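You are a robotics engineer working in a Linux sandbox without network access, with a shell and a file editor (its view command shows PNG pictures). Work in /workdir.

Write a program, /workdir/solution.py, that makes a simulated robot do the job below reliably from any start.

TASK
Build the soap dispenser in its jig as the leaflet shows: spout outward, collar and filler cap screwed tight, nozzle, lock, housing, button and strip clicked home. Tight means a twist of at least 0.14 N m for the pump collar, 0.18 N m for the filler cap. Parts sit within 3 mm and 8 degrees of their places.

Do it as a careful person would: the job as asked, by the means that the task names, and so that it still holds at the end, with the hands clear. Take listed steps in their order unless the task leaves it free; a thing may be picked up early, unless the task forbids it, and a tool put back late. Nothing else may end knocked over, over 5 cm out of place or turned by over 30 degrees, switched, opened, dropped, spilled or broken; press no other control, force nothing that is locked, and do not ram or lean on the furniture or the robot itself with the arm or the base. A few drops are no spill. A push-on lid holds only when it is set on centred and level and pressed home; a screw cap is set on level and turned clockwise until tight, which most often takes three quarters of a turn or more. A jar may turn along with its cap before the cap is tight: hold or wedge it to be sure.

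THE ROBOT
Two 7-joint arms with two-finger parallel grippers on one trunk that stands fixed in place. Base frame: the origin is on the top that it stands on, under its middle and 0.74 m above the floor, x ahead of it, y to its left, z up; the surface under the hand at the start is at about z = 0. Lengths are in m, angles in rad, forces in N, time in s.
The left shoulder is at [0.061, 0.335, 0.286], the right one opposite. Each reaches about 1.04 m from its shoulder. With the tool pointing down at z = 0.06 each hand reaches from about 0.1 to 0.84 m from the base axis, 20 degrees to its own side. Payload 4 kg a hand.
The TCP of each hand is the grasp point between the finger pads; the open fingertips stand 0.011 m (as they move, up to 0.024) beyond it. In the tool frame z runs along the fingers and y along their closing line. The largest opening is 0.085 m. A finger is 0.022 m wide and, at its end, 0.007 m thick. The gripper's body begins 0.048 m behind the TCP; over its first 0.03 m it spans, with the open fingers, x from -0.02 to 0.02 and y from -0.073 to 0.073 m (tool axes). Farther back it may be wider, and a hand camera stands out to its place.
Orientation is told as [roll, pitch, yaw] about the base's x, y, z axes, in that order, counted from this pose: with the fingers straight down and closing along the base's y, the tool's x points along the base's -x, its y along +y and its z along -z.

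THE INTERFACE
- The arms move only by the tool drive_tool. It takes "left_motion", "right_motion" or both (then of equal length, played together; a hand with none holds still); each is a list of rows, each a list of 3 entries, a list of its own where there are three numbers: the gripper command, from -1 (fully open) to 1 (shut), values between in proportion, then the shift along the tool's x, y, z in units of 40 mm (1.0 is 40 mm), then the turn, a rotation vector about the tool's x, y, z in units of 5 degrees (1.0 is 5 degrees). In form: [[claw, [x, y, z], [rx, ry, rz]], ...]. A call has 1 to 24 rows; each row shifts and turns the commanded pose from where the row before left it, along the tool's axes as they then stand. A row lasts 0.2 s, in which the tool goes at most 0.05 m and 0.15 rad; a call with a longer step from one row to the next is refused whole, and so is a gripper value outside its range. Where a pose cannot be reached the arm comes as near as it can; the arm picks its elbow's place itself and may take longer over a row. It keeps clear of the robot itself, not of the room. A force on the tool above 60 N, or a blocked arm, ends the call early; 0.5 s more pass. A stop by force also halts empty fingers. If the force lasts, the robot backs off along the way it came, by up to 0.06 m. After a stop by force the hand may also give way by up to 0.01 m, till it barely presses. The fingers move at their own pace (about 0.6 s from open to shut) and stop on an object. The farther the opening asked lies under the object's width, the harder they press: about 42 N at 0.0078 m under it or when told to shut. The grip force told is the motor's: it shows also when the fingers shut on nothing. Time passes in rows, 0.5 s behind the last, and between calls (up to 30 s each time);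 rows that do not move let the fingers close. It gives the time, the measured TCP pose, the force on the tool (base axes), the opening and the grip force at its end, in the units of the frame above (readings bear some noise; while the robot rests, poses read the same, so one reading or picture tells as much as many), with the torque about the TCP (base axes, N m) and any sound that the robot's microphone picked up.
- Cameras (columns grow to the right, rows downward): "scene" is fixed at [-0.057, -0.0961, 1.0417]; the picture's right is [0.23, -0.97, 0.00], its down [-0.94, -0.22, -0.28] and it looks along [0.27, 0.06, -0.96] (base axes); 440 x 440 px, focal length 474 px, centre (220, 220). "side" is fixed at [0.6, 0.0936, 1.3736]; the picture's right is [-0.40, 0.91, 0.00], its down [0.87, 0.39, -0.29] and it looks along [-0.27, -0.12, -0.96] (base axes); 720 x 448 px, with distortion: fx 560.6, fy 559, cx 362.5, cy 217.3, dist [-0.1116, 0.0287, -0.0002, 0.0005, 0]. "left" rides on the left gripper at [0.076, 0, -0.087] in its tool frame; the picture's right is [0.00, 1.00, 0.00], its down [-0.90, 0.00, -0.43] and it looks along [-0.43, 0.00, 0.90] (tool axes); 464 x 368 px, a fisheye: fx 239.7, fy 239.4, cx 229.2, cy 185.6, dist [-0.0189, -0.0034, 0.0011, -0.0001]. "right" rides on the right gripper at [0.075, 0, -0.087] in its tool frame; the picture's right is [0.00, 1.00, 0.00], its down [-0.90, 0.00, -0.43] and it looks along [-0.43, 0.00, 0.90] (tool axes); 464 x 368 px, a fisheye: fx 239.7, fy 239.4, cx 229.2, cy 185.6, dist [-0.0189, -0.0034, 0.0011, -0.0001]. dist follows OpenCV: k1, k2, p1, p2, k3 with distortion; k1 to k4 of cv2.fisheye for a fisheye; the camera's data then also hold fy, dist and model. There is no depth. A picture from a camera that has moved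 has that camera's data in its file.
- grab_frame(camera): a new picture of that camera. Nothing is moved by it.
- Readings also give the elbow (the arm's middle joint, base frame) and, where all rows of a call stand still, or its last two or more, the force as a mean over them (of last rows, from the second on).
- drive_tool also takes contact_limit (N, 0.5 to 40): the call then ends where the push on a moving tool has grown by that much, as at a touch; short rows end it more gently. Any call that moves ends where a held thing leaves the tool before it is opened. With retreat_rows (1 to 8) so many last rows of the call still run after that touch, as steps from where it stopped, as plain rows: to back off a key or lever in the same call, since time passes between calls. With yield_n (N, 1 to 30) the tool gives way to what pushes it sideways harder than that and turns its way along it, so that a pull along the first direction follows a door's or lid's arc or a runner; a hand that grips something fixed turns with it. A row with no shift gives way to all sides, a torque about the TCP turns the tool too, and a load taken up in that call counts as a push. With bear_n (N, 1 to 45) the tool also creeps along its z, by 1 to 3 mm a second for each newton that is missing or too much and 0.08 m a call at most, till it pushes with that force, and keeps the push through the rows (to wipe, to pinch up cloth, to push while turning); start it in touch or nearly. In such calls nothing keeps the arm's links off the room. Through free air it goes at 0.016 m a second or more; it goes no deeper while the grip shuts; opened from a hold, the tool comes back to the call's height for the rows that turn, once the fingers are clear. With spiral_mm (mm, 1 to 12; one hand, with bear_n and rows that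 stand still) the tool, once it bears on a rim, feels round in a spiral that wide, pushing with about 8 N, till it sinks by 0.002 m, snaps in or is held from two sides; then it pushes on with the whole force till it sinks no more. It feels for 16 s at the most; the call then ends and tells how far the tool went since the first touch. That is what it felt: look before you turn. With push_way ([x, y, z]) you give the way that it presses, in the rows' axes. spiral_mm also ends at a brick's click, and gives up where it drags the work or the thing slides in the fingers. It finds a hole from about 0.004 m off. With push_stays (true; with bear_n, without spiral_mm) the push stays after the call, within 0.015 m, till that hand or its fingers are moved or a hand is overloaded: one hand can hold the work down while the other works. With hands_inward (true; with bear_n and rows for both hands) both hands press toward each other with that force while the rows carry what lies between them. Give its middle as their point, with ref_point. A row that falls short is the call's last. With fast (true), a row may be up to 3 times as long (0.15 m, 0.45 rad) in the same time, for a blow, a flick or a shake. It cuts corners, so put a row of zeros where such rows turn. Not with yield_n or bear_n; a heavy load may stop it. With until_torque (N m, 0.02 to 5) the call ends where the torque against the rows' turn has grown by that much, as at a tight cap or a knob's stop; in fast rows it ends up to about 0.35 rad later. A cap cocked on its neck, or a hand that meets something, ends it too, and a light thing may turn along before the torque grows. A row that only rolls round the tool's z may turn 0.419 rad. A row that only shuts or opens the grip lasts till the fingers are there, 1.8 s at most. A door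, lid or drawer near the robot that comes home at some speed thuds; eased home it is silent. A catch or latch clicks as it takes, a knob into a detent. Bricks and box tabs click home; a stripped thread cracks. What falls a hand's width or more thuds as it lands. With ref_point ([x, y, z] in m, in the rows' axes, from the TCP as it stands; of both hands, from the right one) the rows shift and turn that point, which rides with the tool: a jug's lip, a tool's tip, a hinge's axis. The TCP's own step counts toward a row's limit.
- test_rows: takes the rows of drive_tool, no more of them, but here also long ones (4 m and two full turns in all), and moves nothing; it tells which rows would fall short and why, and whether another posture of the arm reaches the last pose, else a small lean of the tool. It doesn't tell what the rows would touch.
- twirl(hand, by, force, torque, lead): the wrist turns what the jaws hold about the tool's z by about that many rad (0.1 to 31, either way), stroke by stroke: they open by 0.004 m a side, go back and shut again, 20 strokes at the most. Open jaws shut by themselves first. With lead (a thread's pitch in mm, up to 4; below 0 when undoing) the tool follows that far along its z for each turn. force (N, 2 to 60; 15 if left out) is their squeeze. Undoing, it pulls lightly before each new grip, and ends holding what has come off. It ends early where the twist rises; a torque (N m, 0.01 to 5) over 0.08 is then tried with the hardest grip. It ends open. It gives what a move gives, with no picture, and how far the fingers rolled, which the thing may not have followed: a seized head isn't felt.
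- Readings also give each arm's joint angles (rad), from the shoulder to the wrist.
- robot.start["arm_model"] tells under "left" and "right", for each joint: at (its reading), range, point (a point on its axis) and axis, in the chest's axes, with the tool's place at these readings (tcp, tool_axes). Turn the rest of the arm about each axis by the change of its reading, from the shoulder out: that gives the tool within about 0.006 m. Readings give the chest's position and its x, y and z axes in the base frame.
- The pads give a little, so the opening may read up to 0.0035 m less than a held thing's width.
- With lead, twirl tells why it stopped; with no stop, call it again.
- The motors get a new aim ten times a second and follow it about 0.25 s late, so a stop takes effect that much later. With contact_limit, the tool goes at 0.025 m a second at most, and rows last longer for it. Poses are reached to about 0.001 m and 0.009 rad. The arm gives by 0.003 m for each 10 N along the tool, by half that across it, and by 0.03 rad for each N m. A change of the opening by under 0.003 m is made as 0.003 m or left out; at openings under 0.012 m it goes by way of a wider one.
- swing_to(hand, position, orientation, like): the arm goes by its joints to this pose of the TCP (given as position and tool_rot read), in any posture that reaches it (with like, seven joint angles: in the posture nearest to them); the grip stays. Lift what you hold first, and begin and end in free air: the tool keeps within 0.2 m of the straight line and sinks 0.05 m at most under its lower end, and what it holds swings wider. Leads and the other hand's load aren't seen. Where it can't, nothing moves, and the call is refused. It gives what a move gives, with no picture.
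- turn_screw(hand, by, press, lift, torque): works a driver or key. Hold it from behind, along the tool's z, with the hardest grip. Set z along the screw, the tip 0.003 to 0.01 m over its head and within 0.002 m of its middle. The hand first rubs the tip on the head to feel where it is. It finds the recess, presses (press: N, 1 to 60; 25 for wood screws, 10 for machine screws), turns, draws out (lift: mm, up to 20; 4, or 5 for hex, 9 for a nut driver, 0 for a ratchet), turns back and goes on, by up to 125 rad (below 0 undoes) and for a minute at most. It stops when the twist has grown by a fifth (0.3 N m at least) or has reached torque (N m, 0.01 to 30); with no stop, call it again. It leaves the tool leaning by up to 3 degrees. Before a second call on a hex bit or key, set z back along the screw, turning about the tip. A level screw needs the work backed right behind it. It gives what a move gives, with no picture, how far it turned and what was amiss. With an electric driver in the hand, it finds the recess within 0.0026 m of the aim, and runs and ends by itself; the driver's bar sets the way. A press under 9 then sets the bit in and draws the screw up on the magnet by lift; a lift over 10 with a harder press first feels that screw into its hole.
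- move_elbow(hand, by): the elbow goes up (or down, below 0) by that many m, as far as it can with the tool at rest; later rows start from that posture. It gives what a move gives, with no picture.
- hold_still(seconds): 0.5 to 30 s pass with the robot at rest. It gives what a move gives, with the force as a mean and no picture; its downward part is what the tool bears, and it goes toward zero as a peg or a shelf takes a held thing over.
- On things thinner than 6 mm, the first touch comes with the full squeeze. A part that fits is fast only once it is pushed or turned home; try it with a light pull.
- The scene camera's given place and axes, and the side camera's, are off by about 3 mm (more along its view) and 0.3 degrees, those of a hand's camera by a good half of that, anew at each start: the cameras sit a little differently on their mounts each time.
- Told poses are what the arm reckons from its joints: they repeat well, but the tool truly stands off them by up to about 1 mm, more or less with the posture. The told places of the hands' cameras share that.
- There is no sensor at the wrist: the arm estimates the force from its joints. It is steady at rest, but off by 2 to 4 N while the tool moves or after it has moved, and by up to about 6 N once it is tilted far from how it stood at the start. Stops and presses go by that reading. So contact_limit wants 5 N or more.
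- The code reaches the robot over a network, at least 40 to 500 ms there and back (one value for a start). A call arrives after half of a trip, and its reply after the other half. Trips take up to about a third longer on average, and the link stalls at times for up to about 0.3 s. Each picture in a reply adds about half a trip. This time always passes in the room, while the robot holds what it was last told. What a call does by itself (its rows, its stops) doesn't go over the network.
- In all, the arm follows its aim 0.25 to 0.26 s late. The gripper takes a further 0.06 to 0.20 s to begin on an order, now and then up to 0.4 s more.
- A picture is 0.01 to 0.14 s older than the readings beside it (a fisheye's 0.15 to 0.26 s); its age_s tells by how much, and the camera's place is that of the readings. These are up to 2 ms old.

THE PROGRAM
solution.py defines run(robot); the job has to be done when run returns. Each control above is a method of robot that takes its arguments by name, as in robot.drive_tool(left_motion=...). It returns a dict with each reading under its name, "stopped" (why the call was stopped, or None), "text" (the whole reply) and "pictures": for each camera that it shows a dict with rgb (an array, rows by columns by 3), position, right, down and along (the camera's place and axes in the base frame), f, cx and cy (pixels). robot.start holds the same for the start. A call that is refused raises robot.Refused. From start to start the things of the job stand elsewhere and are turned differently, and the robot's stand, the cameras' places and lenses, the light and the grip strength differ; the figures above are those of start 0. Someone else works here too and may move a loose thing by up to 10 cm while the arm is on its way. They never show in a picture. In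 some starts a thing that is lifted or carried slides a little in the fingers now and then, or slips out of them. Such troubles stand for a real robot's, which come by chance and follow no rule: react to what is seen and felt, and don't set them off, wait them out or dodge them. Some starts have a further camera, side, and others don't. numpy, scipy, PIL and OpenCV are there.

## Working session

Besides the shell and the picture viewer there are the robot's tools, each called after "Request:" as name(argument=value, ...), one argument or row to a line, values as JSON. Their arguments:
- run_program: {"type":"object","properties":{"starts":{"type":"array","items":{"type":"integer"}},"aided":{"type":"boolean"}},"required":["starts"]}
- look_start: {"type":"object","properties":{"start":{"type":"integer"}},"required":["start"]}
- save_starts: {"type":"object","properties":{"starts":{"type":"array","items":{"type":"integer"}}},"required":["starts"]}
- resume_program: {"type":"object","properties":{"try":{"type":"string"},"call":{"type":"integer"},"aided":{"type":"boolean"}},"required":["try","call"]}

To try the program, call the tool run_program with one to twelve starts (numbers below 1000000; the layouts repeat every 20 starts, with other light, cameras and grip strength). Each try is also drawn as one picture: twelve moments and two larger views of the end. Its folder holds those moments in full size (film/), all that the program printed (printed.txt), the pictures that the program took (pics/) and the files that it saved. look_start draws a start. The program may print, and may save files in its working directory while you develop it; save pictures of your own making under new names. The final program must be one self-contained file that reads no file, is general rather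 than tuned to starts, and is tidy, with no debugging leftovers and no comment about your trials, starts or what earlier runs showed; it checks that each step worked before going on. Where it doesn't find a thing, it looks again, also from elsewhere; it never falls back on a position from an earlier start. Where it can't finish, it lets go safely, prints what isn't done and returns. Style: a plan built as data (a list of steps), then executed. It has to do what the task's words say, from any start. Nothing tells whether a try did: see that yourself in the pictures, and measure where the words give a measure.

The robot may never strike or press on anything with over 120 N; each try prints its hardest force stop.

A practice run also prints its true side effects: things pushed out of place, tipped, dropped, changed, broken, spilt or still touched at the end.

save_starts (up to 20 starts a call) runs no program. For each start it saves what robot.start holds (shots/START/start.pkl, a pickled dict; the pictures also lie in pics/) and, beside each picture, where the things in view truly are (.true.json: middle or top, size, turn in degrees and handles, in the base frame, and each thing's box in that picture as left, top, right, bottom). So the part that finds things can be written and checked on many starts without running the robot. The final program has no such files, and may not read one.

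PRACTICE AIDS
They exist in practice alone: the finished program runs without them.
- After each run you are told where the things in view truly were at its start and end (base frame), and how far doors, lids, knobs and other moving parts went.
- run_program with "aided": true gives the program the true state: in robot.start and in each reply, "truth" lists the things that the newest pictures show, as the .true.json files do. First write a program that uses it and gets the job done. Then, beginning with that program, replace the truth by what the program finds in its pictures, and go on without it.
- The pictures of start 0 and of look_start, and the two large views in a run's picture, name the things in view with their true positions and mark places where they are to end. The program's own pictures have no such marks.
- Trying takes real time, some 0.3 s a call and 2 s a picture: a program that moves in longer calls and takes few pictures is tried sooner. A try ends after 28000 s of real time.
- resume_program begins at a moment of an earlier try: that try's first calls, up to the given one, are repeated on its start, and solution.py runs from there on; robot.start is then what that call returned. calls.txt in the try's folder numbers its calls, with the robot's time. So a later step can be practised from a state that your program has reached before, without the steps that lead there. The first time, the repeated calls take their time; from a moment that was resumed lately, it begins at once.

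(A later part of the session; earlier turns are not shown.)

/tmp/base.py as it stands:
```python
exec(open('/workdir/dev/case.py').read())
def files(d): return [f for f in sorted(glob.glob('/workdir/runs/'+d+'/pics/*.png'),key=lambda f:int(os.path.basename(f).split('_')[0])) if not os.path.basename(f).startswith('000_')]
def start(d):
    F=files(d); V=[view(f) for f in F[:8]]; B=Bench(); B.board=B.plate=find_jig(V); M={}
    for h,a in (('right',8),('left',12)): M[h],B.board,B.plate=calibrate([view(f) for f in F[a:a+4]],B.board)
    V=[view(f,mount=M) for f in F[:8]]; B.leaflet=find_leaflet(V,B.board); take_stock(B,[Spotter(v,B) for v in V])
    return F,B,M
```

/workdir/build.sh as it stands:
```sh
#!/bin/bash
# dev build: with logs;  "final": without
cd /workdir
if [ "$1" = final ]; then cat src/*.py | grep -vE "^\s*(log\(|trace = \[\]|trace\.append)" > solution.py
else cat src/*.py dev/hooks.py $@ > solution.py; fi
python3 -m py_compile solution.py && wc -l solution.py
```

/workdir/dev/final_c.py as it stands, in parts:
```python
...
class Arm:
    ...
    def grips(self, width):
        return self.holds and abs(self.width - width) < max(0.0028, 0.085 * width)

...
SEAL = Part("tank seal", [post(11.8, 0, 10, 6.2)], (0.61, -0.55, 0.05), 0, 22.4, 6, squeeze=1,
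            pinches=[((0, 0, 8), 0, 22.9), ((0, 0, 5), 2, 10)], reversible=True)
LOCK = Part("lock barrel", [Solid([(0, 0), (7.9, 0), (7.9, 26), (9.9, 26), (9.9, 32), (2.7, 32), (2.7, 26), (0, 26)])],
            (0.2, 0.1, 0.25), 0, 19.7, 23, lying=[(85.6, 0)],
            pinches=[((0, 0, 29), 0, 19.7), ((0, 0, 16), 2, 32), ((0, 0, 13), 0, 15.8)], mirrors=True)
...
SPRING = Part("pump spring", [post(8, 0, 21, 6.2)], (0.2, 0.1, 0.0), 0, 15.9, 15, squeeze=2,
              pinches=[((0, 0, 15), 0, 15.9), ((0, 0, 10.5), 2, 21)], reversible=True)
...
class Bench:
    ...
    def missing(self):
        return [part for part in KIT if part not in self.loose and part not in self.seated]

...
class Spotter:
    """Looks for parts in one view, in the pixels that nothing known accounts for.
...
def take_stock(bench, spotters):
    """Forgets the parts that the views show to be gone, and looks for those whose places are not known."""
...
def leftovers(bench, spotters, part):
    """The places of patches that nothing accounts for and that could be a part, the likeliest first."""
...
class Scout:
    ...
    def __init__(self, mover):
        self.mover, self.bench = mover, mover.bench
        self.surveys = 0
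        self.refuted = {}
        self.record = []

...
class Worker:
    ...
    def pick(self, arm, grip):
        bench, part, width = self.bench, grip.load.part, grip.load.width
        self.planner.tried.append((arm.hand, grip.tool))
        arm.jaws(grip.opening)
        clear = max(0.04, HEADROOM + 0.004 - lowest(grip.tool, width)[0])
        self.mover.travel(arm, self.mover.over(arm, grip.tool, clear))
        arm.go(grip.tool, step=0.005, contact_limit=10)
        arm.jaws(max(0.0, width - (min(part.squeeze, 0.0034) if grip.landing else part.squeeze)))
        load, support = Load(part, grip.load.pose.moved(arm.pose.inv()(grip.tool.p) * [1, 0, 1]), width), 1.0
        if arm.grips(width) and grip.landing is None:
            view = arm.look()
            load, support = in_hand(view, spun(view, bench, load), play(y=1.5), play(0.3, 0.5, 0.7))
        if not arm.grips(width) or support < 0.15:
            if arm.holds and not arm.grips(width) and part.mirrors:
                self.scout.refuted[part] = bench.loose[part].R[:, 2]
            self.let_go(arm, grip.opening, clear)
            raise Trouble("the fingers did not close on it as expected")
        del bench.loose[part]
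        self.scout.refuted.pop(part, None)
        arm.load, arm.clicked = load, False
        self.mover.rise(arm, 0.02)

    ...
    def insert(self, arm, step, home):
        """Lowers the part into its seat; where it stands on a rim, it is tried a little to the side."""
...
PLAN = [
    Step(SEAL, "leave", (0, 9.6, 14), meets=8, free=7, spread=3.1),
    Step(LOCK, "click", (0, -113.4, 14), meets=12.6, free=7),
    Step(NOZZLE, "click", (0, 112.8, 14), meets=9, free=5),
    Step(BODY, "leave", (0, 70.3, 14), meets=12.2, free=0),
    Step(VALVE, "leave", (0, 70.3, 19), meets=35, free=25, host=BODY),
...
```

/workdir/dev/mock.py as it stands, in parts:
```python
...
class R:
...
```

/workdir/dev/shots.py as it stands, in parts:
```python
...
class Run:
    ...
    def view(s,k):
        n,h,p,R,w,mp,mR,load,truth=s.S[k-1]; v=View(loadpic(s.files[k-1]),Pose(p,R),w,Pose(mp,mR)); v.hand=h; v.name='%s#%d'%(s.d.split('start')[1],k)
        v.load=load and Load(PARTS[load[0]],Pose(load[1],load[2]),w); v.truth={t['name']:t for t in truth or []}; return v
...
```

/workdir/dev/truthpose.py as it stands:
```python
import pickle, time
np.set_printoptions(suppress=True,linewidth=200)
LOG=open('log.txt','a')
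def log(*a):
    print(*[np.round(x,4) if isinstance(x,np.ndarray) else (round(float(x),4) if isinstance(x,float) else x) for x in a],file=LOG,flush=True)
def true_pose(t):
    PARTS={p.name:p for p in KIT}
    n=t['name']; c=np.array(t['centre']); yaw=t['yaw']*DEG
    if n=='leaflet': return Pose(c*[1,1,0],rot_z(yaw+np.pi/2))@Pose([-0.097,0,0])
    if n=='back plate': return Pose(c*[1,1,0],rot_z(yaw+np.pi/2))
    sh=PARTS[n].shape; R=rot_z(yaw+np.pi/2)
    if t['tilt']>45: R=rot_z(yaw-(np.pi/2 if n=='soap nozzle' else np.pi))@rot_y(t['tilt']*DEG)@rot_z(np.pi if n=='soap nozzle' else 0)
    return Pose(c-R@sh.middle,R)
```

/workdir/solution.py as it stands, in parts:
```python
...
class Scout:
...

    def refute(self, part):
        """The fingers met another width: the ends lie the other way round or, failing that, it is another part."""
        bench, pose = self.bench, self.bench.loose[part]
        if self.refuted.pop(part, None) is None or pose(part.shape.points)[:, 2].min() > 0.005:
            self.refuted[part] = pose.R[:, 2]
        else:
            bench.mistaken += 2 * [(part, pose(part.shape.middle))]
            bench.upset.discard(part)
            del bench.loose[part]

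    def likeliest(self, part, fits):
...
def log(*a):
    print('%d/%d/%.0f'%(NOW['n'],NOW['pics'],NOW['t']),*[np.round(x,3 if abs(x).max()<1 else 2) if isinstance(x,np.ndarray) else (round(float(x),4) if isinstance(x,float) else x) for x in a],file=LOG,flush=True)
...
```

```bash
cd /workdir; export OMP_NUM_THREADS=1 OPENBLAS_NUM_THREADS=1; python3 - <<'E'
import sys; sys.path.insert(0,'/workdir/dev'); from ed import *
sub('k_scout','''    def refute(self, part):
        """The fingers met another width: the ends lie the other way round or, failing that, it is another part."""
        bench, pose = self.bench, self.bench.loose[part]
        if self.refuted.pop(part, None) is None or pose(part.shape.points)[:, 2].min() > 0.005:
            self.refuted[part] = pose.R[:, 2]
        else:
            bench.mistaken += 2 * [(part, pose(part.shape.middle))]
            bench.upset.discard(part)
            del bench.loose[part]
''','''    def refute(self, part, touched):
        """After a wrong grip on a shiny part: its ends lie the other way round or, if it recurs, it is another part."""
        bench, pose = self.bench, self.bench.loose[part]
        self.wrong_grips += 1
        if self.wrong_grips % 3 == 0 and pose(part.shape.points)[:, 2].min() < 0.005:
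            bench.mistaken += 2 * [(part, pose(part.shape.middle))]
            bench.upset.discard(part)
            self.refuted.pop(part, None)
            del bench.loose[part]
        elif touched:
            self.refuted[part] = pose.R[:, 2]
''')
sub('k_scout','''        self.surveys = 0
''','''        self.surveys = self.wrong_grips = 0
''')
sub('l_work','''            if arm.holds and not arm.grips(width) and part.mirrors:
                self.scout.refute(part)
''','''            if part.mirrors and not arm.grips(width):
                self.scout.refute(part, arm.holds)
''')
E
./build.sh final; python3 /tmp/unused.py; awk 'length>120' solution.py; diff solution.py dev/final_c.py; cat > /tmp/b634.py <<'E'
exec(open('/tmp/base.py').read())
F,B,M=start('035_start634')
B.seated[SEAL]=PLAN[0].seat; del B.loose[SEAL]
spring=B.loose[SPRING](SPRING.shape.middle)
B.mistaken=[(LOCK,np.array([0.459,0.363,0.015]))]+2*[(LOCK,spring)]
for ks in (range(31,39),range(42,50),range(55,63)):
    B.loose={}
    sp=[Spotter(view(F[k-1],0.048,M),B) for k in ks]; take_stock(B,sp)
    print([p.name for p in B.missing()],{p.name:np.round(B.loose[p].p,3) for p in (LOCK,SPRING) if p in B.loose},leftovers(B,sp,LOCK)[:3])
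E
timeout 200 python3 /tmp/b634.py & timeout 150 python3 dev/mock.py 16 | tail -5; wait
```

```text
2369 solution.py
def run
arg leave home
def click
def screw
1841,1842c1841,1842
<         self.surveys = self.wrong_grips = 0
<         self.refuted, self.gauged = {}, {}
---
>         self.surveys = 0
>         self.refuted = {}
1889d1888
<             self.gauged[hand] = bench.plate
1971,1982d1969
<     def refute(self, part, touched):
<         """After a wrong grip on a shiny part: its ends lie the other way round or, if it recurs, it is another part."""
<         bench, pose = self.bench, self.bench.loose[part]
<         self.wrong_grips += 1
<         if self.wrong_grips % 3 == 0 and pose(part.shape.points)[:, 2].min() < 0.005:
<             bench.mistaken += 2 * [(part, pose(part.shape.middle))]
<             bench.upset.discard(part)
<             self.refuted.pop(part, None)
<             del bench.loose[part]
<         elif touched:
<             self.refuted[part] = pose.R[:, 2]
< 
2000c1987
<         if not merit > SURE - 0.1 * (bench.doubts(part, place) + part.mirrors):
---
>         if not merit > SURE - 0.1 * bench.doubts(part, place):
2016,2020c2003,2004
<     def seat(self, arm, view, step):
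<         """The load's pose in its seat, by the edges of the assembly and then by those of the part that takes it.
< 
<         The arms reckon places a little differently, so the plate is also sought where this one first gauged it.
<         """
---
>     def seat(self, view, step, others):
>         """A part's pose in its seat, by the edges of the assembly and then by those of the part that takes it."""
2022,2024c2006,2007
<         others = [(BOARD, bench.board), (step.part.shape, view.tool @ arm.load.pose)]
<         plate, fit = max((settle([view], start, bench.assembly(), play(2, 2, yaw=0.9), play(2, 2, 1, yaw=1.1), others)
<                           for start in (self.gauged[arm.hand], bench.plate)), key=lambda trial: trial[1].support)
---
>         others = [(BOARD, bench.board)] + others
>         plate, fit = settle([view], bench.plate, bench.assembly(), play(2, 2, yaw=0.9), play(2, 2, 1, yaw=1.1), others)
2209,2210c2192,2193
<             if part.mirrors and not arm.grips(width):
<                 self.scout.refute(part, arm.holds)
---
>             if arm.holds and not arm.grips(width) and part.mirrors:
>                 self.scout.refuted[part] = bench.loose[part].R[:, 2]
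2256a2240,2242
>         def seat_in(view):
>             return self.scout.seat(view, step, [(step.part.shape, view.tool @ arm.load.pose)])
> 
2264c2250
<         seat = self.scout.seat(arm, view, step)
---
>         seat = seat_in(view)
2268c2254
<         again = self.scout.seat(arm, view, step)
---
>         again = seat_in(view)
== 16 [] {'lock barrel': array([ 0.27, -0.01,  0.01]), 'pump spring': array([0.51, 0.03, 0.  ])} [array([0.18, 0.29, 0.02]), array([-0.08,  0.03,  0.02]), array([ 0.17, -0.23,  0.02])]
[] {'lock barrel': array([ 0.25, -0.09,  0.01]), 'pump spring': array([0.51, 0.03, 0.  ])} [array([0.01, 0.09, 0.02]), array([0.27, 0.09, 0.02]), array([ 0.01, -0.15,  0.02])]
[] {'lock barrel': array([ 0.25, -0.09,  0.01]), 'pump spring': array([0.51, 0.03, 0.  ])} [array([ 0.23, -0.09,  0.02]), array([ 0.24, -0.26,  0.02]), array([-0.04,  0.58,  0.01])]
Traceback (most recent call last):
  File "/workdir/dev/mock.py", line 65, in <module>
    OUT=[]; t0=time.time(); r=R(S); NOW['n']=0; print('==',S,end=' '); run(r); print('   t %.0f calls %d cpu %.0f'%(r.r['t'],NOW['n'],time.time()-t0),'; '.join(OUT))
                                                                       ~~~^^^
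  File "/workdir/src/m_plan.py", line 27, in run
    while todo and worker.persist(todo[0].part.name, worker.fit, todo[0]):
                   ~~~~~~~~~~~~~~^^^^^^^^^^^^^^^^^^^^^^^^^^^^^^^^^^^^^^^^
  File "/workdir/src/l_work.py", line 42, in persist
    action(*arguments)
    ~~~~~~^^^^^^^^^^^^
  File "/workdir/src/l_work.py", line 88, in fit
    home = self.insert(arm, step, self.line_up(arm, step))
                                  ~~~~~~~~~~~~^^^^^^^^^^^
  File "/workdir/src/l_work.py", line 198, in line_up
    seat = self.scout.seat(arm, view, step)
  File "/workdir/dev/mock.py", line 49, in <lambda>
    Scout.seat=lambda s,v,st,o:s.bench.plate@st.seat; Scout.in_place=lambda *a:True
                                             ^^^^^^^
AttributeError: type object 'V' has no attribute 'seat'
```

```bash
cd /workdir; export OMP_NUM_THREADS=1 OPENBLAS_NUM_THREADS=1; sed -i 's/Scout.seat=lambda s,v,st,o:/Scout.seat=lambda s,a,v,st:/' dev/mock.py; timeout 150 python3 dev/mock.py 16 | tail -3 & timeout 150 python3 dev/mock.py 6 | tail -3; wait; ./build.sh final; cp solution.py dev/final_d.py; python3 -c "import ast;ast.parse(open('solution.py').read())"; grep -c "log(" solution.py
```

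```text
== 16 The dispenser is built.
   t 864 calls 526 cpu 40 barrel:l L10/58 g16; nozzle:l L20/58 g10
== 6 The dispenser is built.
   t 1181 calls 737 cpu 147 seal:r L20/20 g28; barrel:r L10/58 g34; nozzle:r L0/0 g44; nozzle:l L0/0 g42; nozzle:l L20/58 g21; spring:l L35/35 g28; housing:l L20/20 g49; button:l L20/20 g70; sieve:r L35/35 g52; cap:r L35/35 g12
2369 solution.py
2
```

Request:
run_program(
  starts=[626,634,700,701,702,703,706,714,715,716,718,719],
  aided=false,
)

```text
start 626: the program ran to its end; ended at 1956 s after 1069 calls; force stops 0; side effects: none; picture: runs/036_start626/film.png
truly, at the start (base frame, m): pump body middle [0.36, 0.014, 0.02], turned -86.0 degrees; check valve middle [0.346, 0.302, 0.011], turned -75.0 degrees; pump spring middle [0.101, 0.219, 0.011], turned -81.0 degrees; blue piston middle [0.29, -0.234, 0.02], turned 45.0 degrees; tank seal middle [0.174, -0.231, 0.005], turned -63.0 degrees; soap tank middle [0.346, -0.347, 0.028], turned 68.0 degrees; filler sieve middle [0.073, -0.114, 0.011], turned -117.0 degrees; pump collar middle [0.166, 0.177, 0.007], turned -56.0 degrees; soap nozzle middle [0.293, 0.261, 0.006], turned -19.0 degrees; lock barrel middle [0.266, 0.183, 0.009], turned -69.0 degrees; pump housing middle [0.137, -0.014, 0.024], turned 159.0 degrees; push button middle [0.081, 0.143, 0.008], turned -66.0 degrees; filler cap middle [0.112, -0.251, 0.009], turned 149.0 degrees; front strip middle [0.364, -0.173, 0.006], turned -31.0 degrees; leaflet middle [0.529, -0.06, 0.133], turned -87.0 degrees; pressure gauge middle [0.296, -0.46, 0.026], turned -90.0 degrees
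truly, at the end (base frame, m): pump body middle [0.265, 0.051, 0.034], turned -90.0 degrees; check valve middle [0.265, 0.05, 0.029], turned -73.0 degrees; pump spring middle [0.265, 0.05, 0.033], turned -39.0 degrees; blue piston middle [0.265, 0.05, 0.063], turned 41.0 degrees; tank seal middle [0.266, -0.009, 0.019], turned -18.0 degrees; soap tank middle [0.266, -0.052, 0.052], turned -90.0 degrees; filler sieve middle [0.266, -0.092, 0.077], turned 166.0 degrees; pump collar middle [0.265, 0.051, 0.05], turned -55.0 degrees; soap nozzle middle [0.265, 0.099, 0.027], turned -90.0 degrees; lock barrel middle [0.266, -0.133, 0.03], turned -157.0 degrees; pump housing middle [0.266, 0.051, 0.038], turned 91.0 degrees; push button middle [0.265, 0.05, 0.08], turned -97.0 degrees; filler cap middle [0.266, -0.093, 0.081], turned -42.0 degrees; front strip middle [0.266, -0.029, 0.07], turned -90.0 degrees; pressure gauge middle [0.296, -0.46, 0.026], turned -90.0 degrees
lock barrel: it slipped in the fingers
soap tank: it seems to have shifted in the fingers
The dispenser is built.

start 634: the program ran to its end; ended at 1515 s after 800 calls; force stops 0; side effects: none; picture: runs/036_start634/film.png
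truly, at the start (base frame, m): pump body middle [0.202, -0.036, 0.02], turned -8.0 degrees; check valve middle [0.264, 0.028, 0.011], turned 33.0 degrees; pump spring middle [0.507, 0.027, 0.011], turned 81.0 degrees; blue piston middle [0.319, 0.167, 0.02], turned -69.0 degrees; tank seal middle [0.275, -0.139, 0.005], turned -95.0 degrees; soap tank middle [0.445, -0.201, 0.028], turned -8.0 degrees; filler sieve middle [0.529, 0.111, 0.011], turned -70.0 degrees; pump collar middle [0.343, 0.078, 0.007], turned 59.0 degrees; soap nozzle middle [0.551, 0.447, 0.006], turned 105.0 degrees; lock barrel middle [0.428, 0.291, 0.009], turned 71.0 degrees; pump housing middle [0.515, 0.336, 0.024], turned -107.0 degrees; push button middle [0.146, 0.319, 0.008], turned 75.0 degrees; filler cap middle [0.527, -0.112, 0.009], turned -33.0 degrees; front strip middle [0.293, -0.031, 0.006], turned -9.0 degrees; back plate middle [0.416, 0.08, 0.024], turned -90.0 degrees; leaflet middle [0.69, 0.08, 0.133], turned -90.0 degrees
truly, at the end (base frame, m): pump body middle [0.415, 0.15, 0.034], turned 1.0 degrees; check valve middle [0.416, 0.15, 0.029], turned 31.0 degrees; pump spring middle [0.416, 0.15, 0.033], turned 84.0 degrees; blue piston middle [0.416, 0.15, 0.063], turned -77.0 degrees; tank seal middle [0.416, 0.09, 0.019], turned -91.0 degrees; soap tank middle [0.416, 0.048, 0.052], turned -90.0 degrees; filler sieve middle [0.416, 0.007, 0.077], turned -70.0 degrees; pump collar middle [0.415, 0.15, 0.05], turned 149.0 degrees; soap nozzle middle [0.415, 0.199, 0.027], turned -88.0 degrees; lock barrel middle [0.416, -0.033, 0.03], turned 75.0 degrees; pump housing middle [0.416, 0.15, 0.038], turned -90.0 degrees; push button middle [0.416, 0.15, 0.08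], turned 120.0 degrees; filler cap middle [0.416, 0.007, 0.081], turned 136.0 degrees; front strip middle [0.416, 0.07, 0.07], turned -89.0 degrees; pressure gauge middle [0.446, -0.36, 0.026], turned -90.0 degrees; hose tail middle [0.346, -0.393, 0.02], turned -90.0 degrees
The dispenser is built.

start 700: the program ran to its end; ended at 1787 s after 832 calls; force stops 0; side effects: none; picture: runs/036_start700/film.png
truly, at the start (base frame, m): pump body middle [0.218, -0.02, 0.02], turned -31.0 degrees; check valve middle [0.219, 0.149, 0.011], turned -120.0 degrees; pump spring middle [0.464, 0.053, 0.011], turned -167.0 degrees; blue piston middle [0.46, 0.148, 0.02], turned 69.0 degrees; tank seal middle [0.286, -0.347, 0.005], turned -14.0 degrees; soap tank middle [0.394, -0.316, 0.028], turned 88.0 degrees; filler sieve middle [0.135, -0.109, 0.011], turned 161.0 degrees; pump collar middle [0.242, 0.051, 0.007], turned -132.0 degrees; soap nozzle middle [0.371, 0.204, 0.006], turned 105.0 degrees; lock barrel middle [0.311, 0.231, 0.009], turned 124.0 degrees; pump housing middle [0.303, 0.305, 0.024], turned -139.0 degrees; push button middle [0.521, 0.17, 0.008], turned -31.0 degrees; filler cap middle [0.292, -0.29, 0.009], turned 78.0 degrees; front strip middle [0.194, -0.316, 0.006], turned -49.0 degrees; leaflet middle [0.641, -0.152, 0.133], turned -90.0 degrees; back plate middle [0.366, -0.07, 0.024], turned -90.0 degrees
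truly, at the end (base frame, m): pump body middle [0.365, 0.0, 0.034], turned 1.0 degrees; check valve middle [0.366, 0.0, 0.029], turned -125.0 degrees; pump spring middle [0.366, 0.0, 0.033], turned -167.0 degrees; blue piston middle [0.366, 0.0, 0.063], turned 68.0 degrees; tank seal middle [0.366, -0.059, 0.019], turned -15.0 degrees; soap tank middle [0.366, -0.103, 0.052], turned -90.0 degrees; filler sieve middle [0.366, -0.144, 0.077], turned 161.0 degrees; pump collar middle [0.365, 0.0, 0.05], turned -131.0 degrees; soap nozzle middle [0.365, 0.049, 0.027], turned -88.0 degrees; lock barrel middle [0.367, -0.183, 0.031], turned 93.0 degrees; pump housing middle [0.366, 0.0, 0.038], turned -180.0 degrees; push button middle [0.366, 0.0, 0.08], turned -30.0 degrees; filler cap middle [0.366, -0.144, 0.081], turned -115.0 degrees; front strip middle [0.366, -0.08, 0.07], turned -90.0 degrees; pressure gauge middle [0.396, -0.51, 0.026], turned -90.0 degrees
pump spring: the fingers did not close on it as expected
The dispenser is built.

start 701: the program ran to its end; ended at 2054 s after 1074 calls; force stops 0; side effects: none; picture: runs/036_start701/film.png
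truly, at the start (base frame, m): pump body middle [0.266, 0.34, 0.02], turned -52.0 degrees; check valve middle [0.257, -0.079, 0.011], turned 90.0 degrees; pump spring middle [0.308, 0.055, 0.011], turned -13.0 degrees; blue piston middle [0.29, 0.27, 0.02], turned 24.0 degrees; tank seal middle [0.515, -0.363, 0.005], turned -66.0 degrees; soap tank middle [0.485, -0.258, 0.028], turned 171.0 degrees; filler sieve middle [0.342, -0.228, 0.011], turned -23.0 degrees; pump collar middle [0.519, 0.023, 0.007], turned -77.0 degrees; soap nozzle middle [0.323, 0.318, 0.006], turned 168.0 degrees; lock barrel middle [0.279, -0.187, 0.009], turned -111.0 degrees; pump housing middle [0.498, 0.236, 0.024], turned -99.0 degrees; push button middle [0.546, 0.106, 0.008], turned -172.0 degrees; filler cap middle [0.276, -0.017, 0.009], turned 2.0 degrees; front strip middle [0.526, -0.082, 0.006], turned 133.0 degrees; back plate middle [0.416, -0.02, 0.024], turned -90.0 degrees; leaflet middle [0.691, 0.007, 0.133], turned -92.0 degrees
truly, at the end (base frame, m): pump body middle [0.415, 0.05, 0.034], turned -90.0 degrees; check valve middle [0.416, 0.049, 0.029], turned 88.0 degrees; pump spring middle [0.416, 0.049, 0.033], turned -27.0 degrees; blue piston middle [0.415, 0.05, 0.063], turned 24.0 degrees; tank seal middle [0.416, -0.009, 0.019], turned 105.0 degrees; soap tank middle [0.416, -0.053, 0.052], turned -90.0 degrees; filler sieve middle [0.416, -0.094, 0.077], turned -19.0 degrees; pump collar middle [0.415, 0.05, 0.05], turned -47.0 degrees; soap nozzle middle [0.415, 0.099, 0.027], turned -88.0 degrees; lock barrel middle [0.416, -0.133, 0.03], turned -32.0 degrees; pump housing middle [0.416, 0.05, 0.038], turned -89.0 degrees; push button middle [0.415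, 0.05, 0.08], turned 143.0 degrees; filler cap middle [0.416, -0.094, 0.081], turned 170.0 degrees; front strip middle [0.416, -0.03, 0.07], turned 90.0 degrees; pressure gauge middle [0.446, -0.46, 0.026], turned -90.0 degrees; hose tail middle [0.346, -0.435, 0.02], turned -90.0 degrees
The dispenser is built.

start 702: the program ran to its end; ended at 1758 s after 927 calls; force stops 0; side effects: none; picture: runs/036_start702/film.png
truly, at the start (base frame, m): pump body middle [0.094, 0.029, 0.02], turned -169.0 degrees; check valve middle [0.167, 0.164, 0.011], turned 108.0 degrees; pump spring middle [0.367, 0.208, 0.011], turned -35.0 degrees; blue piston middle [0.237, -0.165, 0.02], turned -79.0 degrees; tank seal middle [0.437, -0.21, 0.005], turned 117.0 degrees; soap tank middle [0.211, 0.02, 0.028], turned 39.0 degrees; filler sieve middle [0.173, -0.207, 0.011], turned 175.0 degrees; pump collar middle [0.19, 0.266, 0.007], turned 28.0 degrees; soap nozzle middle [0.211, 0.173, 0.006], turned 52.0 degrees; lock barrel middle [0.477, 0.011, 0.009], turned -55.0 degrees; pump housing middle [0.547, 0.26, 0.024], turned -55.0 degrees; push button middle [0.408, 0.339, 0.008], turned 80.0 degrees; filler cap middle [0.47, -0.101, 0.009], turned -88.0 degrees; front strip middle [0.403, -0.288, 0.006], turned -135.0 degrees; leaflet middle [0.64, -0.02, 0.133], turned -90.0 degrees; pressure gauge middle [0.396, -0.46, 0.026], turned -90.0 degrees
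truly, at the end (base frame, m): pump body middle [0.365, 0.05, 0.034], turned -180.0 degrees; check valve middle [0.366, 0.05, 0.029], turned 107.0 degrees; pump spring middle [0.366, 0.05, 0.033], turned -36.0 degrees; blue piston middle [0.365, 0.05, 0.063], turned -83.0 degrees; tank seal middle [0.365, -0.009, 0.019], turned 121.0 degrees; soap tank middle [0.366, -0.053, 0.052], turned -90.0 degrees; filler sieve middle [0.366, -0.094, 0.077], turned 172.0 degrees; pump collar middle [0.365, 0.05, 0.05], turned 43.0 degrees; soap nozzle middle [0.365, 0.099, 0.027], turned -91.0 degrees; lock barrel middle [0.366, -0.132, 0.031], turned -88.0 degrees; pump housing middle [0.366, 0.05, 0.038], turned -90.0 degrees; push button middle [0.365, 0.05, 0.08], turned 81.0 degrees; filler cap middle [0.366, -0.094, 0.081], turned 77.0 degrees; front strip middle [0.366, -0.03, 0.07], turned -90.0 degrees; pressure gauge middle [0.396, -0.46, 0.026], turned -90.0 degrees
soap tank: it seems to have shifted in the fingers
front strip: the fingers did not close on it as expected
front strip: it seems to have shifted in the fingers
The dispenser is built.

start 703: the program ran to its end; ended at 2558 s after 1228 calls; force stops 0; side effects: none; picture: runs/036_start703/film.png
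truly, at the start (base frame, m): pump body middle [0.273, 0.165, 0.02], turned -104.0 degrees; check valve middle [0.44, -0.106, 0.011], turned 67.0 degrees; pump spring middle [0.454, 0.125, 0.011], turned -45.0 degrees; blue piston middle [0.51, -0.103, 0.02], turned 27.0 degrees; tank seal middle [0.155, -0.24, 0.005], turned -44.0 degrees; soap tank middle [0.288, -0.34, 0.028], turned 55.0 degrees; filler sieve middle [0.188, -0.184, 0.011], turned 19.0 degrees; pump collar middle [0.278, 0.242, 0.007], turned 80.0 degrees; soap nozzle middle [0.497, 0.178, 0.006], turned -120.0 degrees; lock barrel middle [0.493, -0.193, 0.009], turned 156.0 degrees; pump housing middle [0.351, 0.164, 0.024], turned 70.0 degrees; push button middle [0.144, 0.252, 0.008], turned 91.0 degrees; filler cap middle [0.155, -0.077, 0.009], turned -167.0 degrees; front strip middle [0.398, -0.421, 0.006], turned -149.0 degrees; back plate middle [0.366, -0.07, 0.024], turned -90.0 degrees; leaflet middle [0.643, -0.095, 0.133], turned -91.0 degrees
truly, at the end (base frame, m): pump body middle [0.365, 0.0, 0.034], turned -90.0 degrees; check valve middle [0.365, 0.0, 0.029], turned 155.0 degrees; pump spring middle [0.365, 0.0, 0.033], turned -51.0 degrees; blue piston middle [0.365, 0.0, 0.063], turned 35.0 degrees; tank seal middle [0.366, -0.059, 0.019], turned -23.0 degrees; soap tank middle [0.365, -0.102, 0.052], turned -90.0 degrees; filler sieve middle [0.366, -0.143, 0.077], turned 17.0 degrees; pump collar middle [0.365, 0.0, 0.05], turned 101.0 degrees; soap nozzle middle [0.366, 0.049, 0.027], turned -91.0 degrees; lock barrel middle [0.366, -0.182, 0.031], turned 69.0 degrees; pump housing middle [0.366, 0.001, 0.038], turned 180.0 degrees; push button middle [0.365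, 0.0, 0.08], turned 108.0 degrees; filler cap middle [0.366, -0.143, 0.081], turned 1.0 degrees; front strip middle [0.365, -0.08, 0.07], turned -90.0 degrees; pressure gauge middle [0.396, -0.51, 0.026], turned -90.0 degrees
soap nozzle: it slipped in the fingers
pump collar: the fingers did not close on it as expected
pump collar: it slipped in the fingers
pump housing: it seems to have shifted in the fingers
front strip: it slipped in the fingers
filler sieve: it slipped in the fingers
The dispenser is built.

start 706: the program ran to its end; ended at 2202 s after 1179 calls; force stops 0; side effects: none; picture: runs/036_start706/film.png
truly, at the start (base frame, m): pump body middle [0.36, 0.014, 0.02], turned -86.0 degrees; check valve middle [0.346, 0.302, 0.011], turned -75.0 degrees; pump spring middle [0.101, 0.219, 0.011], turned -81.0 degrees; blue piston middle [0.29, -0.235, 0.02], turned 45.0 degrees; tank seal middle [0.174, -0.231, 0.005], turned -63.0 degrees; soap tank middle [0.346, -0.347, 0.028], turned 68.0 degrees; filler sieve middle [0.073, -0.114, 0.011], turned -117.0 degrees; pump collar middle [0.166, 0.177, 0.007], turned -56.0 degrees; soap nozzle middle [0.293, 0.261, 0.006], turned -19.0 degrees; lock barrel middle [0.266, 0.182, 0.009], turned -69.0 degrees; pump housing middle [0.137, -0.014, 0.024], turned 159.0 degrees; push button middle [0.081, 0.143, 0.008], turned -66.0 degrees; filler cap middle [0.112, -0.251, 0.009], turned 149.0 degrees; front strip middle [0.364, -0.174, 0.006], turned -31.0 degrees; leaflet middle [0.529, -0.061, 0.133], turned -87.0 degrees; pressure gauge middle [0.296, -0.46, 0.026], turned -90.0 degrees
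truly, at the end (base frame, m): pump body middle [0.265, 0.05, 0.034], turned -90.0 degrees; check valve middle [0.265, 0.05, 0.029], turned -81.0 degrees; pump spring middle [0.265, 0.05, 0.033], turned -100.0 degrees; blue piston middle [0.265, 0.05, 0.063], turned 44.0 degrees; tank seal middle [0.265, -0.009, 0.019], turned 15.0 degrees; soap tank middle [0.265, -0.052, 0.052], turned -90.0 degrees; filler sieve middle [0.265, -0.093, 0.077], turned 165.0 degrees; pump collar middle [0.265, 0.05, 0.05], turned -55.0 degrees; soap nozzle middle [0.266, 0.099, 0.028], turned -91.0 degrees; lock barrel middle [0.266, -0.133, 0.03], turned 103.0 degrees; pump housing middle [0.266, 0.05, 0.038], turned 90.0 degrees; push button middle [0.265, 0.05, 0.08], turned -97.0 degrees; filler cap middle [0.266, -0.093, 0.081], turned -42.0 degrees; front strip middle [0.265, -0.029, 0.07], turned -90.0 degrees; pressure gauge middle [0.296, -0.46, 0.026], turned -90.0 degrees
tank seal: the fingers did not close on it as expected
lock barrel: it slipped in the fingers
pump spring: the fingers did not close on it as expected
pump housing: it slipped in the fingers
pump housing: it slipped in the fingers
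soap tank: it seems to have shifted in the fingers
The dispenser is built.

start 714: the program ran to its end; ended at 1838 s after 869 calls; force stops 0; side effects: none; picture: runs/036_start714/film.png
truly, at the start (base frame, m): pump body middle [0.202, -0.036, 0.02], turned -8.0 degrees; check valve middle [0.264, 0.028, 0.011], turned 33.0 degrees; pump spring middle [0.507, 0.027, 0.011], turned 81.0 degrees; blue piston middle [0.319, 0.167, 0.02], turned -69.0 degrees; tank seal middle [0.275, -0.139, 0.005], turned -95.0 degrees; soap tank middle [0.445, -0.201, 0.028], turned -8.0 degrees; filler sieve middle [0.529, 0.111, 0.011], turned -70.0 degrees; pump collar middle [0.343, 0.078, 0.007], turned 59.0 degrees; soap nozzle middle [0.551, 0.447, 0.006], turned 105.0 degrees; lock barrel middle [0.428, 0.291, 0.009], turned 71.0 degrees; pump housing middle [0.515, 0.336, 0.024], turned -107.0 degrees; push button middle [0.146, 0.319, 0.008], turned 75.0 degrees; filler cap middle [0.527, -0.112, 0.009], turned -33.0 degrees; front strip middle [0.293, -0.031, 0.006], turned -9.0 degrees; back plate middle [0.416, 0.08, 0.024], turned -90.0 degrees; pressure gauge middle [0.446, -0.36, 0.026], turned -90.0 degrees
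truly, at the end (base frame, m): pump body middle [0.415, 0.15, 0.034], turned 0.0 degrees; check valve middle [0.415, 0.15, 0.029], turned 34.0 degrees; pump spring middle [0.415, 0.15, 0.033], turned 85.0 degrees; blue piston middle [0.416, 0.15, 0.063], turned -74.0 degrees; tank seal middle [0.416, 0.091, 0.019], turned -135.0 degrees; soap tank middle [0.416, 0.048, 0.052], turned -90.0 degrees; filler sieve middle [0.416, 0.008, 0.077], turned -70.0 degrees; pump collar middle [0.415, 0.15, 0.05], turned 148.0 degrees; soap nozzle middle [0.415, 0.199, 0.027], turned -89.0 degrees; lock barrel middle [0.416, -0.033, 0.03], turned 61.0 degrees; pump housing middle [0.416, 0.151, 0.038], turned -89.0 degrees; push button middle [0.416, 0.15, 0.08], turned 30.0 degrees; filler cap middle [0.416, 0.007, 0.081], turned 134.0 degrees; front strip middle [0.415, 0.071, 0.07], turned -89.0 degrees; pressure gauge middle [0.446, -0.36, 0.026], turned -90.0 degrees; hose tail middle [0.346, -0.393, 0.02], turned -90.0 degrees
tank seal: it seems to have shifted in the fingers
The dispenser is built.

start 715: the program ran to its end; ended at 2092 s after 932 calls; force stops 0; side effects: none; picture: runs/036_start715/film.png
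truly, at the start (base frame, m): pump body middle [0.481, 0.056, 0.02], turned 55.0 degrees; check valve middle [0.397, 0.283, 0.011], turned 143.0 degrees; pump spring middle [0.256, 0.274, 0.011], turned -100.0 degrees; blue piston middle [0.459, 0.184, 0.02], turned -61.0 degrees; tank seal middle [0.289, -0.164, 0.005], turned 153.0 degrees; soap tank middle [0.454, -0.137, 0.028], turned 101.0 degrees; filler sieve middle [0.154, -0.128, 0.011], turned 60.0 degrees; pump collar middle [0.494, 0.247, 0.007], turned -160.0 degrees; soap nozzle middle [0.316, 0.293, 0.006], turned -121.0 degrees; lock barrel middle [0.191, -0.206, 0.009], turned -140.0 degrees; pump housing middle [0.154, -0.006, 0.024], turned -117.0 degrees; push button middle [0.317, 0.48, 0.008], turned -59.0 degrees; filler cap middle [0.552, -0.262, 0.009], turned -52.0 degrees; front strip middle [0.283, -0.099, 0.006], turned -4.0 degrees; back plate middle [0.366, 0.08, 0.024], turned -90.0 degrees; pressure gauge middle [0.396, -0.36, 0.026], turned -90.0 degrees
truly, at the end (base frame, m): pump body middle [0.365, 0.151, 0.034], turned 90.0 degrees; check valve middle [0.366, 0.151, 0.029], turned 154.0 degrees; pump spring middle [0.366, 0.151, 0.033], turned -90.0 degrees; blue piston middle [0.366, 0.15, 0.063], turned -61.0 degrees; tank seal middle [0.366, 0.091, 0.019], turned 156.0 degrees; soap tank middle [0.366, 0.048, 0.052], turned -90.0 degrees; filler sieve middle [0.365, 0.007, 0.077], turned 57.0 degrees; pump collar middle [0.365, 0.151, 0.05], turned -161.0 degrees; soap nozzle middle [0.366, 0.199, 0.027], turned -93.0 degrees; lock barrel middle [0.366, -0.033, 0.03], turned -75.0 degrees; pump housing middle [0.366, 0.151, 0.038], turned -180.0 degrees; push button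 middle [0.366, 0.15, 0.08], turned -59.0 degrees; filler cap middle [0.366, 0.007, 0.081], turned 111.0 degrees; front strip middle [0.366, 0.071, 0.07], turned -90.0 degrees; pressure gauge middle [0.396, -0.36, 0.026], turned -90.0 degrees; leaflet middle [0.64, -0.64, 0.133], turned -90.0 degrees
soap nozzle: it slipped in the fingers
soap tank: it slipped in the fingers
The dispenser is built.

start 716: the program ran to its end; ended at 1604 s after 831 calls; force stops 0; side effects: none; picture: runs/036_start716/film.png
truly, at the start (base frame, m): pump body middle [0.484, 0.346, 0.02], turned 143.0 degrees; check valve middle [0.392, 0.178, 0.011], turned 71.0 degrees; pump spring middle [0.299, 0.084, 0.011], turned 178.0 degrees; blue piston middle [0.186, 0.028, 0.02], turned 28.0 degrees; tank seal middle [0.327, -0.195, 0.005], turned -82.0 degrees; soap tank middle [0.38, -0.359, 0.028], turned -165.0 degrees; filler sieve middle [0.293, -0.137, 0.011], turned 108.0 degrees; pump collar middle [0.399, 0.245, 0.007], turned 74.0 degrees; soap nozzle middle [0.508, 0.093, 0.006], turned -58.0 degrees; lock barrel middle [0.553, -0.022, 0.009], turned -112.0 degrees; pump housing middle [0.529, 0.259, 0.024], turned 38.0 degrees; push button middle [0.204, 0.215, 0.008], turned -97.0 degrees; filler cap middle [0.55, -0.282, 0.009], turned 147.0 degrees; front strip middle [0.432, -0.272, 0.006], turned -172.0 degrees; pressure gauge middle [0.446, -0.46, 0.026], turned -90.0 degrees; back plate middle [0.416, -0.02, 0.024], turned -90.0 degrees
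truly, at the end (base frame, m): pump body middle [0.415, 0.05, 0.034], turned 90.0 degrees; check valve middle [0.415, 0.05, 0.029], turned 78.0 degrees; pump spring middle [0.415, 0.05, 0.033], turned 176.0 degrees; blue piston middle [0.415, 0.05, 0.063], turned 31.0 degrees; tank seal middle [0.416, -0.01, 0.019], turned -54.0 degrees; soap tank middle [0.416, -0.053, 0.052], turned -90.0 degrees; filler sieve middle [0.416, -0.095, 0.077], turned 109.0 degrees; pump collar middle [0.415, 0.05, 0.05], turned 74.0 degrees; soap nozzle middle [0.415, 0.098, 0.027], turned -89.0 degrees; lock barrel middle [0.416, -0.134, 0.03], turned -101.0 degrees; pump housing middle [0.416, 0.05, 0.038], turned 0.0 degrees; push button middle [0.415, 0.05, 0.08], turned -97.0 degrees; filler cap middle [0.416, -0.094, 0.081], turned -44.0 degrees; front strip middle [0.416, -0.031, 0.07], turned -90.0 degrees; pressure gauge middle [0.446, -0.46, 0.026], turned -90.0 degrees; hose tail middle [0.346, -0.435, 0.02], turned -90.0 degrees
tank seal: the fingers did not close on it as expected
front strip: it seems to have shifted in the fingers
The dispenser is built.

start 718: the program ran to its end; ended at 1609 s after 833 calls; force stops 0; side effects: none; picture: runs/036_start718/film.png
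truly, at the start (base frame, m): pump body middle [0.306, 0.286, 0.02], turned -110.0 degrees; check valve middle [0.481, -0.001, 0.011], turned 130.0 degrees; pump spring middle [0.354, 0.336, 0.011], turned -2.0 degrees; blue piston middle [0.462, 0.203, 0.02], turned 175.0 degrees; tank seal middle [0.152, -0.068, 0.005], turned -175.0 degrees; soap tank middle [0.487, -0.278, 0.028], turned -101.0 degrees; filler sieve middle [0.483, 0.098, 0.011], turned -90.0 degrees; pump collar middle [0.253, 0.215, 0.007], turned 91.0 degrees; soap nozzle middle [0.395, 0.23, 0.006], turned -176.0 degrees; lock barrel middle [0.258, -0.067, 0.009], turned -112.0 degrees; pump housing middle [0.495, 0.34, 0.024], turned -171.0 degrees; push button middle [0.19, -0.009, 0.008], turned 147.0 degrees; filler cap middle [0.174, -0.221, 0.009], turned -47.0 degrees; front strip middle [0.484, -0.133, 0.006], turned -34.0 degrees; back plate middle [0.366, 0.03, 0.024], turned -90.0 degrees; leaflet middle [0.643, 0.058, 0.133], turned -89.0 degrees
truly, at the end (base frame, m): pump body middle [0.365, 0.1, 0.034], turned -90.0 degrees; check valve middle [0.366, 0.1, 0.029], turned 129.0 degrees; pump spring middle [0.366, 0.1, 0.033], turned -12.0 degrees; blue piston middle [0.365, 0.1, 0.063], turned 173.0 degrees; tank seal middle [0.366, 0.041, 0.019], turned -174.0 degrees; soap tank middle [0.366, -0.002, 0.052], turned -89.0 degrees; filler sieve middle [0.366, -0.043, 0.077], turned -89.0 degrees; pump collar middle [0.365, 0.1, 0.05], turned 91.0 degrees; soap nozzle middle [0.365, 0.149, 0.027], turned -90.0 degrees; lock barrel middle [0.366, -0.083, 0.03], turned -107.0 degrees; pump housing middle [0.366, 0.1, 0.038], turned -180.0 degrees; push button middle [0.365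, 0.1, 0.08], turned 147.0 degrees; filler cap middle [0.366, -0.043, 0.081], turned 104.0 degrees; front strip middle [0.366, 0.02, 0.07], turned -90.0 degrees; pressure gauge middle [0.396, -0.41, 0.026], turned -90.0 degrees
soap tank: it seems to have shifted in the fingers
The dispenser is built.

start 719: the program ran to its end; ended at 1484 s after 809 calls; force stops 0; side effects: none; picture: runs/036_start719/film.png
truly, at the start (base frame, m): pump body middle [0.512, 0.031, 0.02], turned -46.0 degrees; check valve middle [0.283, 0.285, 0.011], turned 27.0 degrees; pump spring middle [0.545, -0.079, 0.011], turned 170.0 degrees; blue piston middle [0.331, -0.036, 0.02], turned -50.0 degrees; tank seal middle [0.413, 0.186, 0.005], turned 74.0 degrees; soap tank middle [0.524, -0.366, 0.028], turned -24.0 degrees; filler sieve middle [0.219, -0.209, 0.011], turned -157.0 degrees; pump collar middle [0.237, -0.003, 0.007], turned 51.0 degrees; soap nozzle middle [0.271, 0.168, 0.006], turned -51.0 degrees; lock barrel middle [0.523, -0.135, 0.009], turned -135.0 degrees; pump housing middle [0.435, 0.342, 0.024], turned 95.0 degrees; push button middle [0.511, 0.32, 0.008], turned -22.0 degrees; filler cap middle [0.274, -0.278, 0.009], turned -30.0 degrees; front strip middle [0.488, -0.239, 0.006], turned -18.0 degrees; pressure gauge middle [0.446, -0.46, 0.026], turned -90.0 degrees; back plate middle [0.416, -0.02, 0.024], turned -90.0 degrees
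truly, at the end (base frame, m): pump body middle [0.415, 0.05, 0.034], turned 0.0 degrees; check valve middle [0.416, 0.05, 0.029], turned 30.0 degrees; pump spring middle [0.416, 0.05, 0.033], turned 162.0 degrees; blue piston middle [0.416, 0.05, 0.063], turned -51.0 degrees; tank seal middle [0.416, -0.01, 0.019], turned 76.0 degrees; soap tank middle [0.416, -0.052, 0.052], turned -89.0 degrees; filler sieve middle [0.417, -0.093, 0.077], turned -156.0 degrees; pump collar middle [0.415, 0.05, 0.05], turned 53.0 degrees; soap nozzle middle [0.416, 0.099, 0.027], turned -92.0 degrees; lock barrel middle [0.417, -0.133, 0.03], turned -103.0 degrees; pump housing middle [0.416, 0.05, 0.038], turned 90.0 degrees; push button middle [0.416, 0.05, 0.08], turned -21.0 degrees; filler cap middle [0.417, -0.093, 0.081], turned 138.0 degrees; front strip middle [0.416, -0.029, 0.07], turned -89.0 degrees; pressure gauge middle [0.446, -0.46, 0.026], turned -90.0 degrees; hose tail middle [0.346, -0.435, 0.02], turned -90.0 degrees
The dispenser is built.
```

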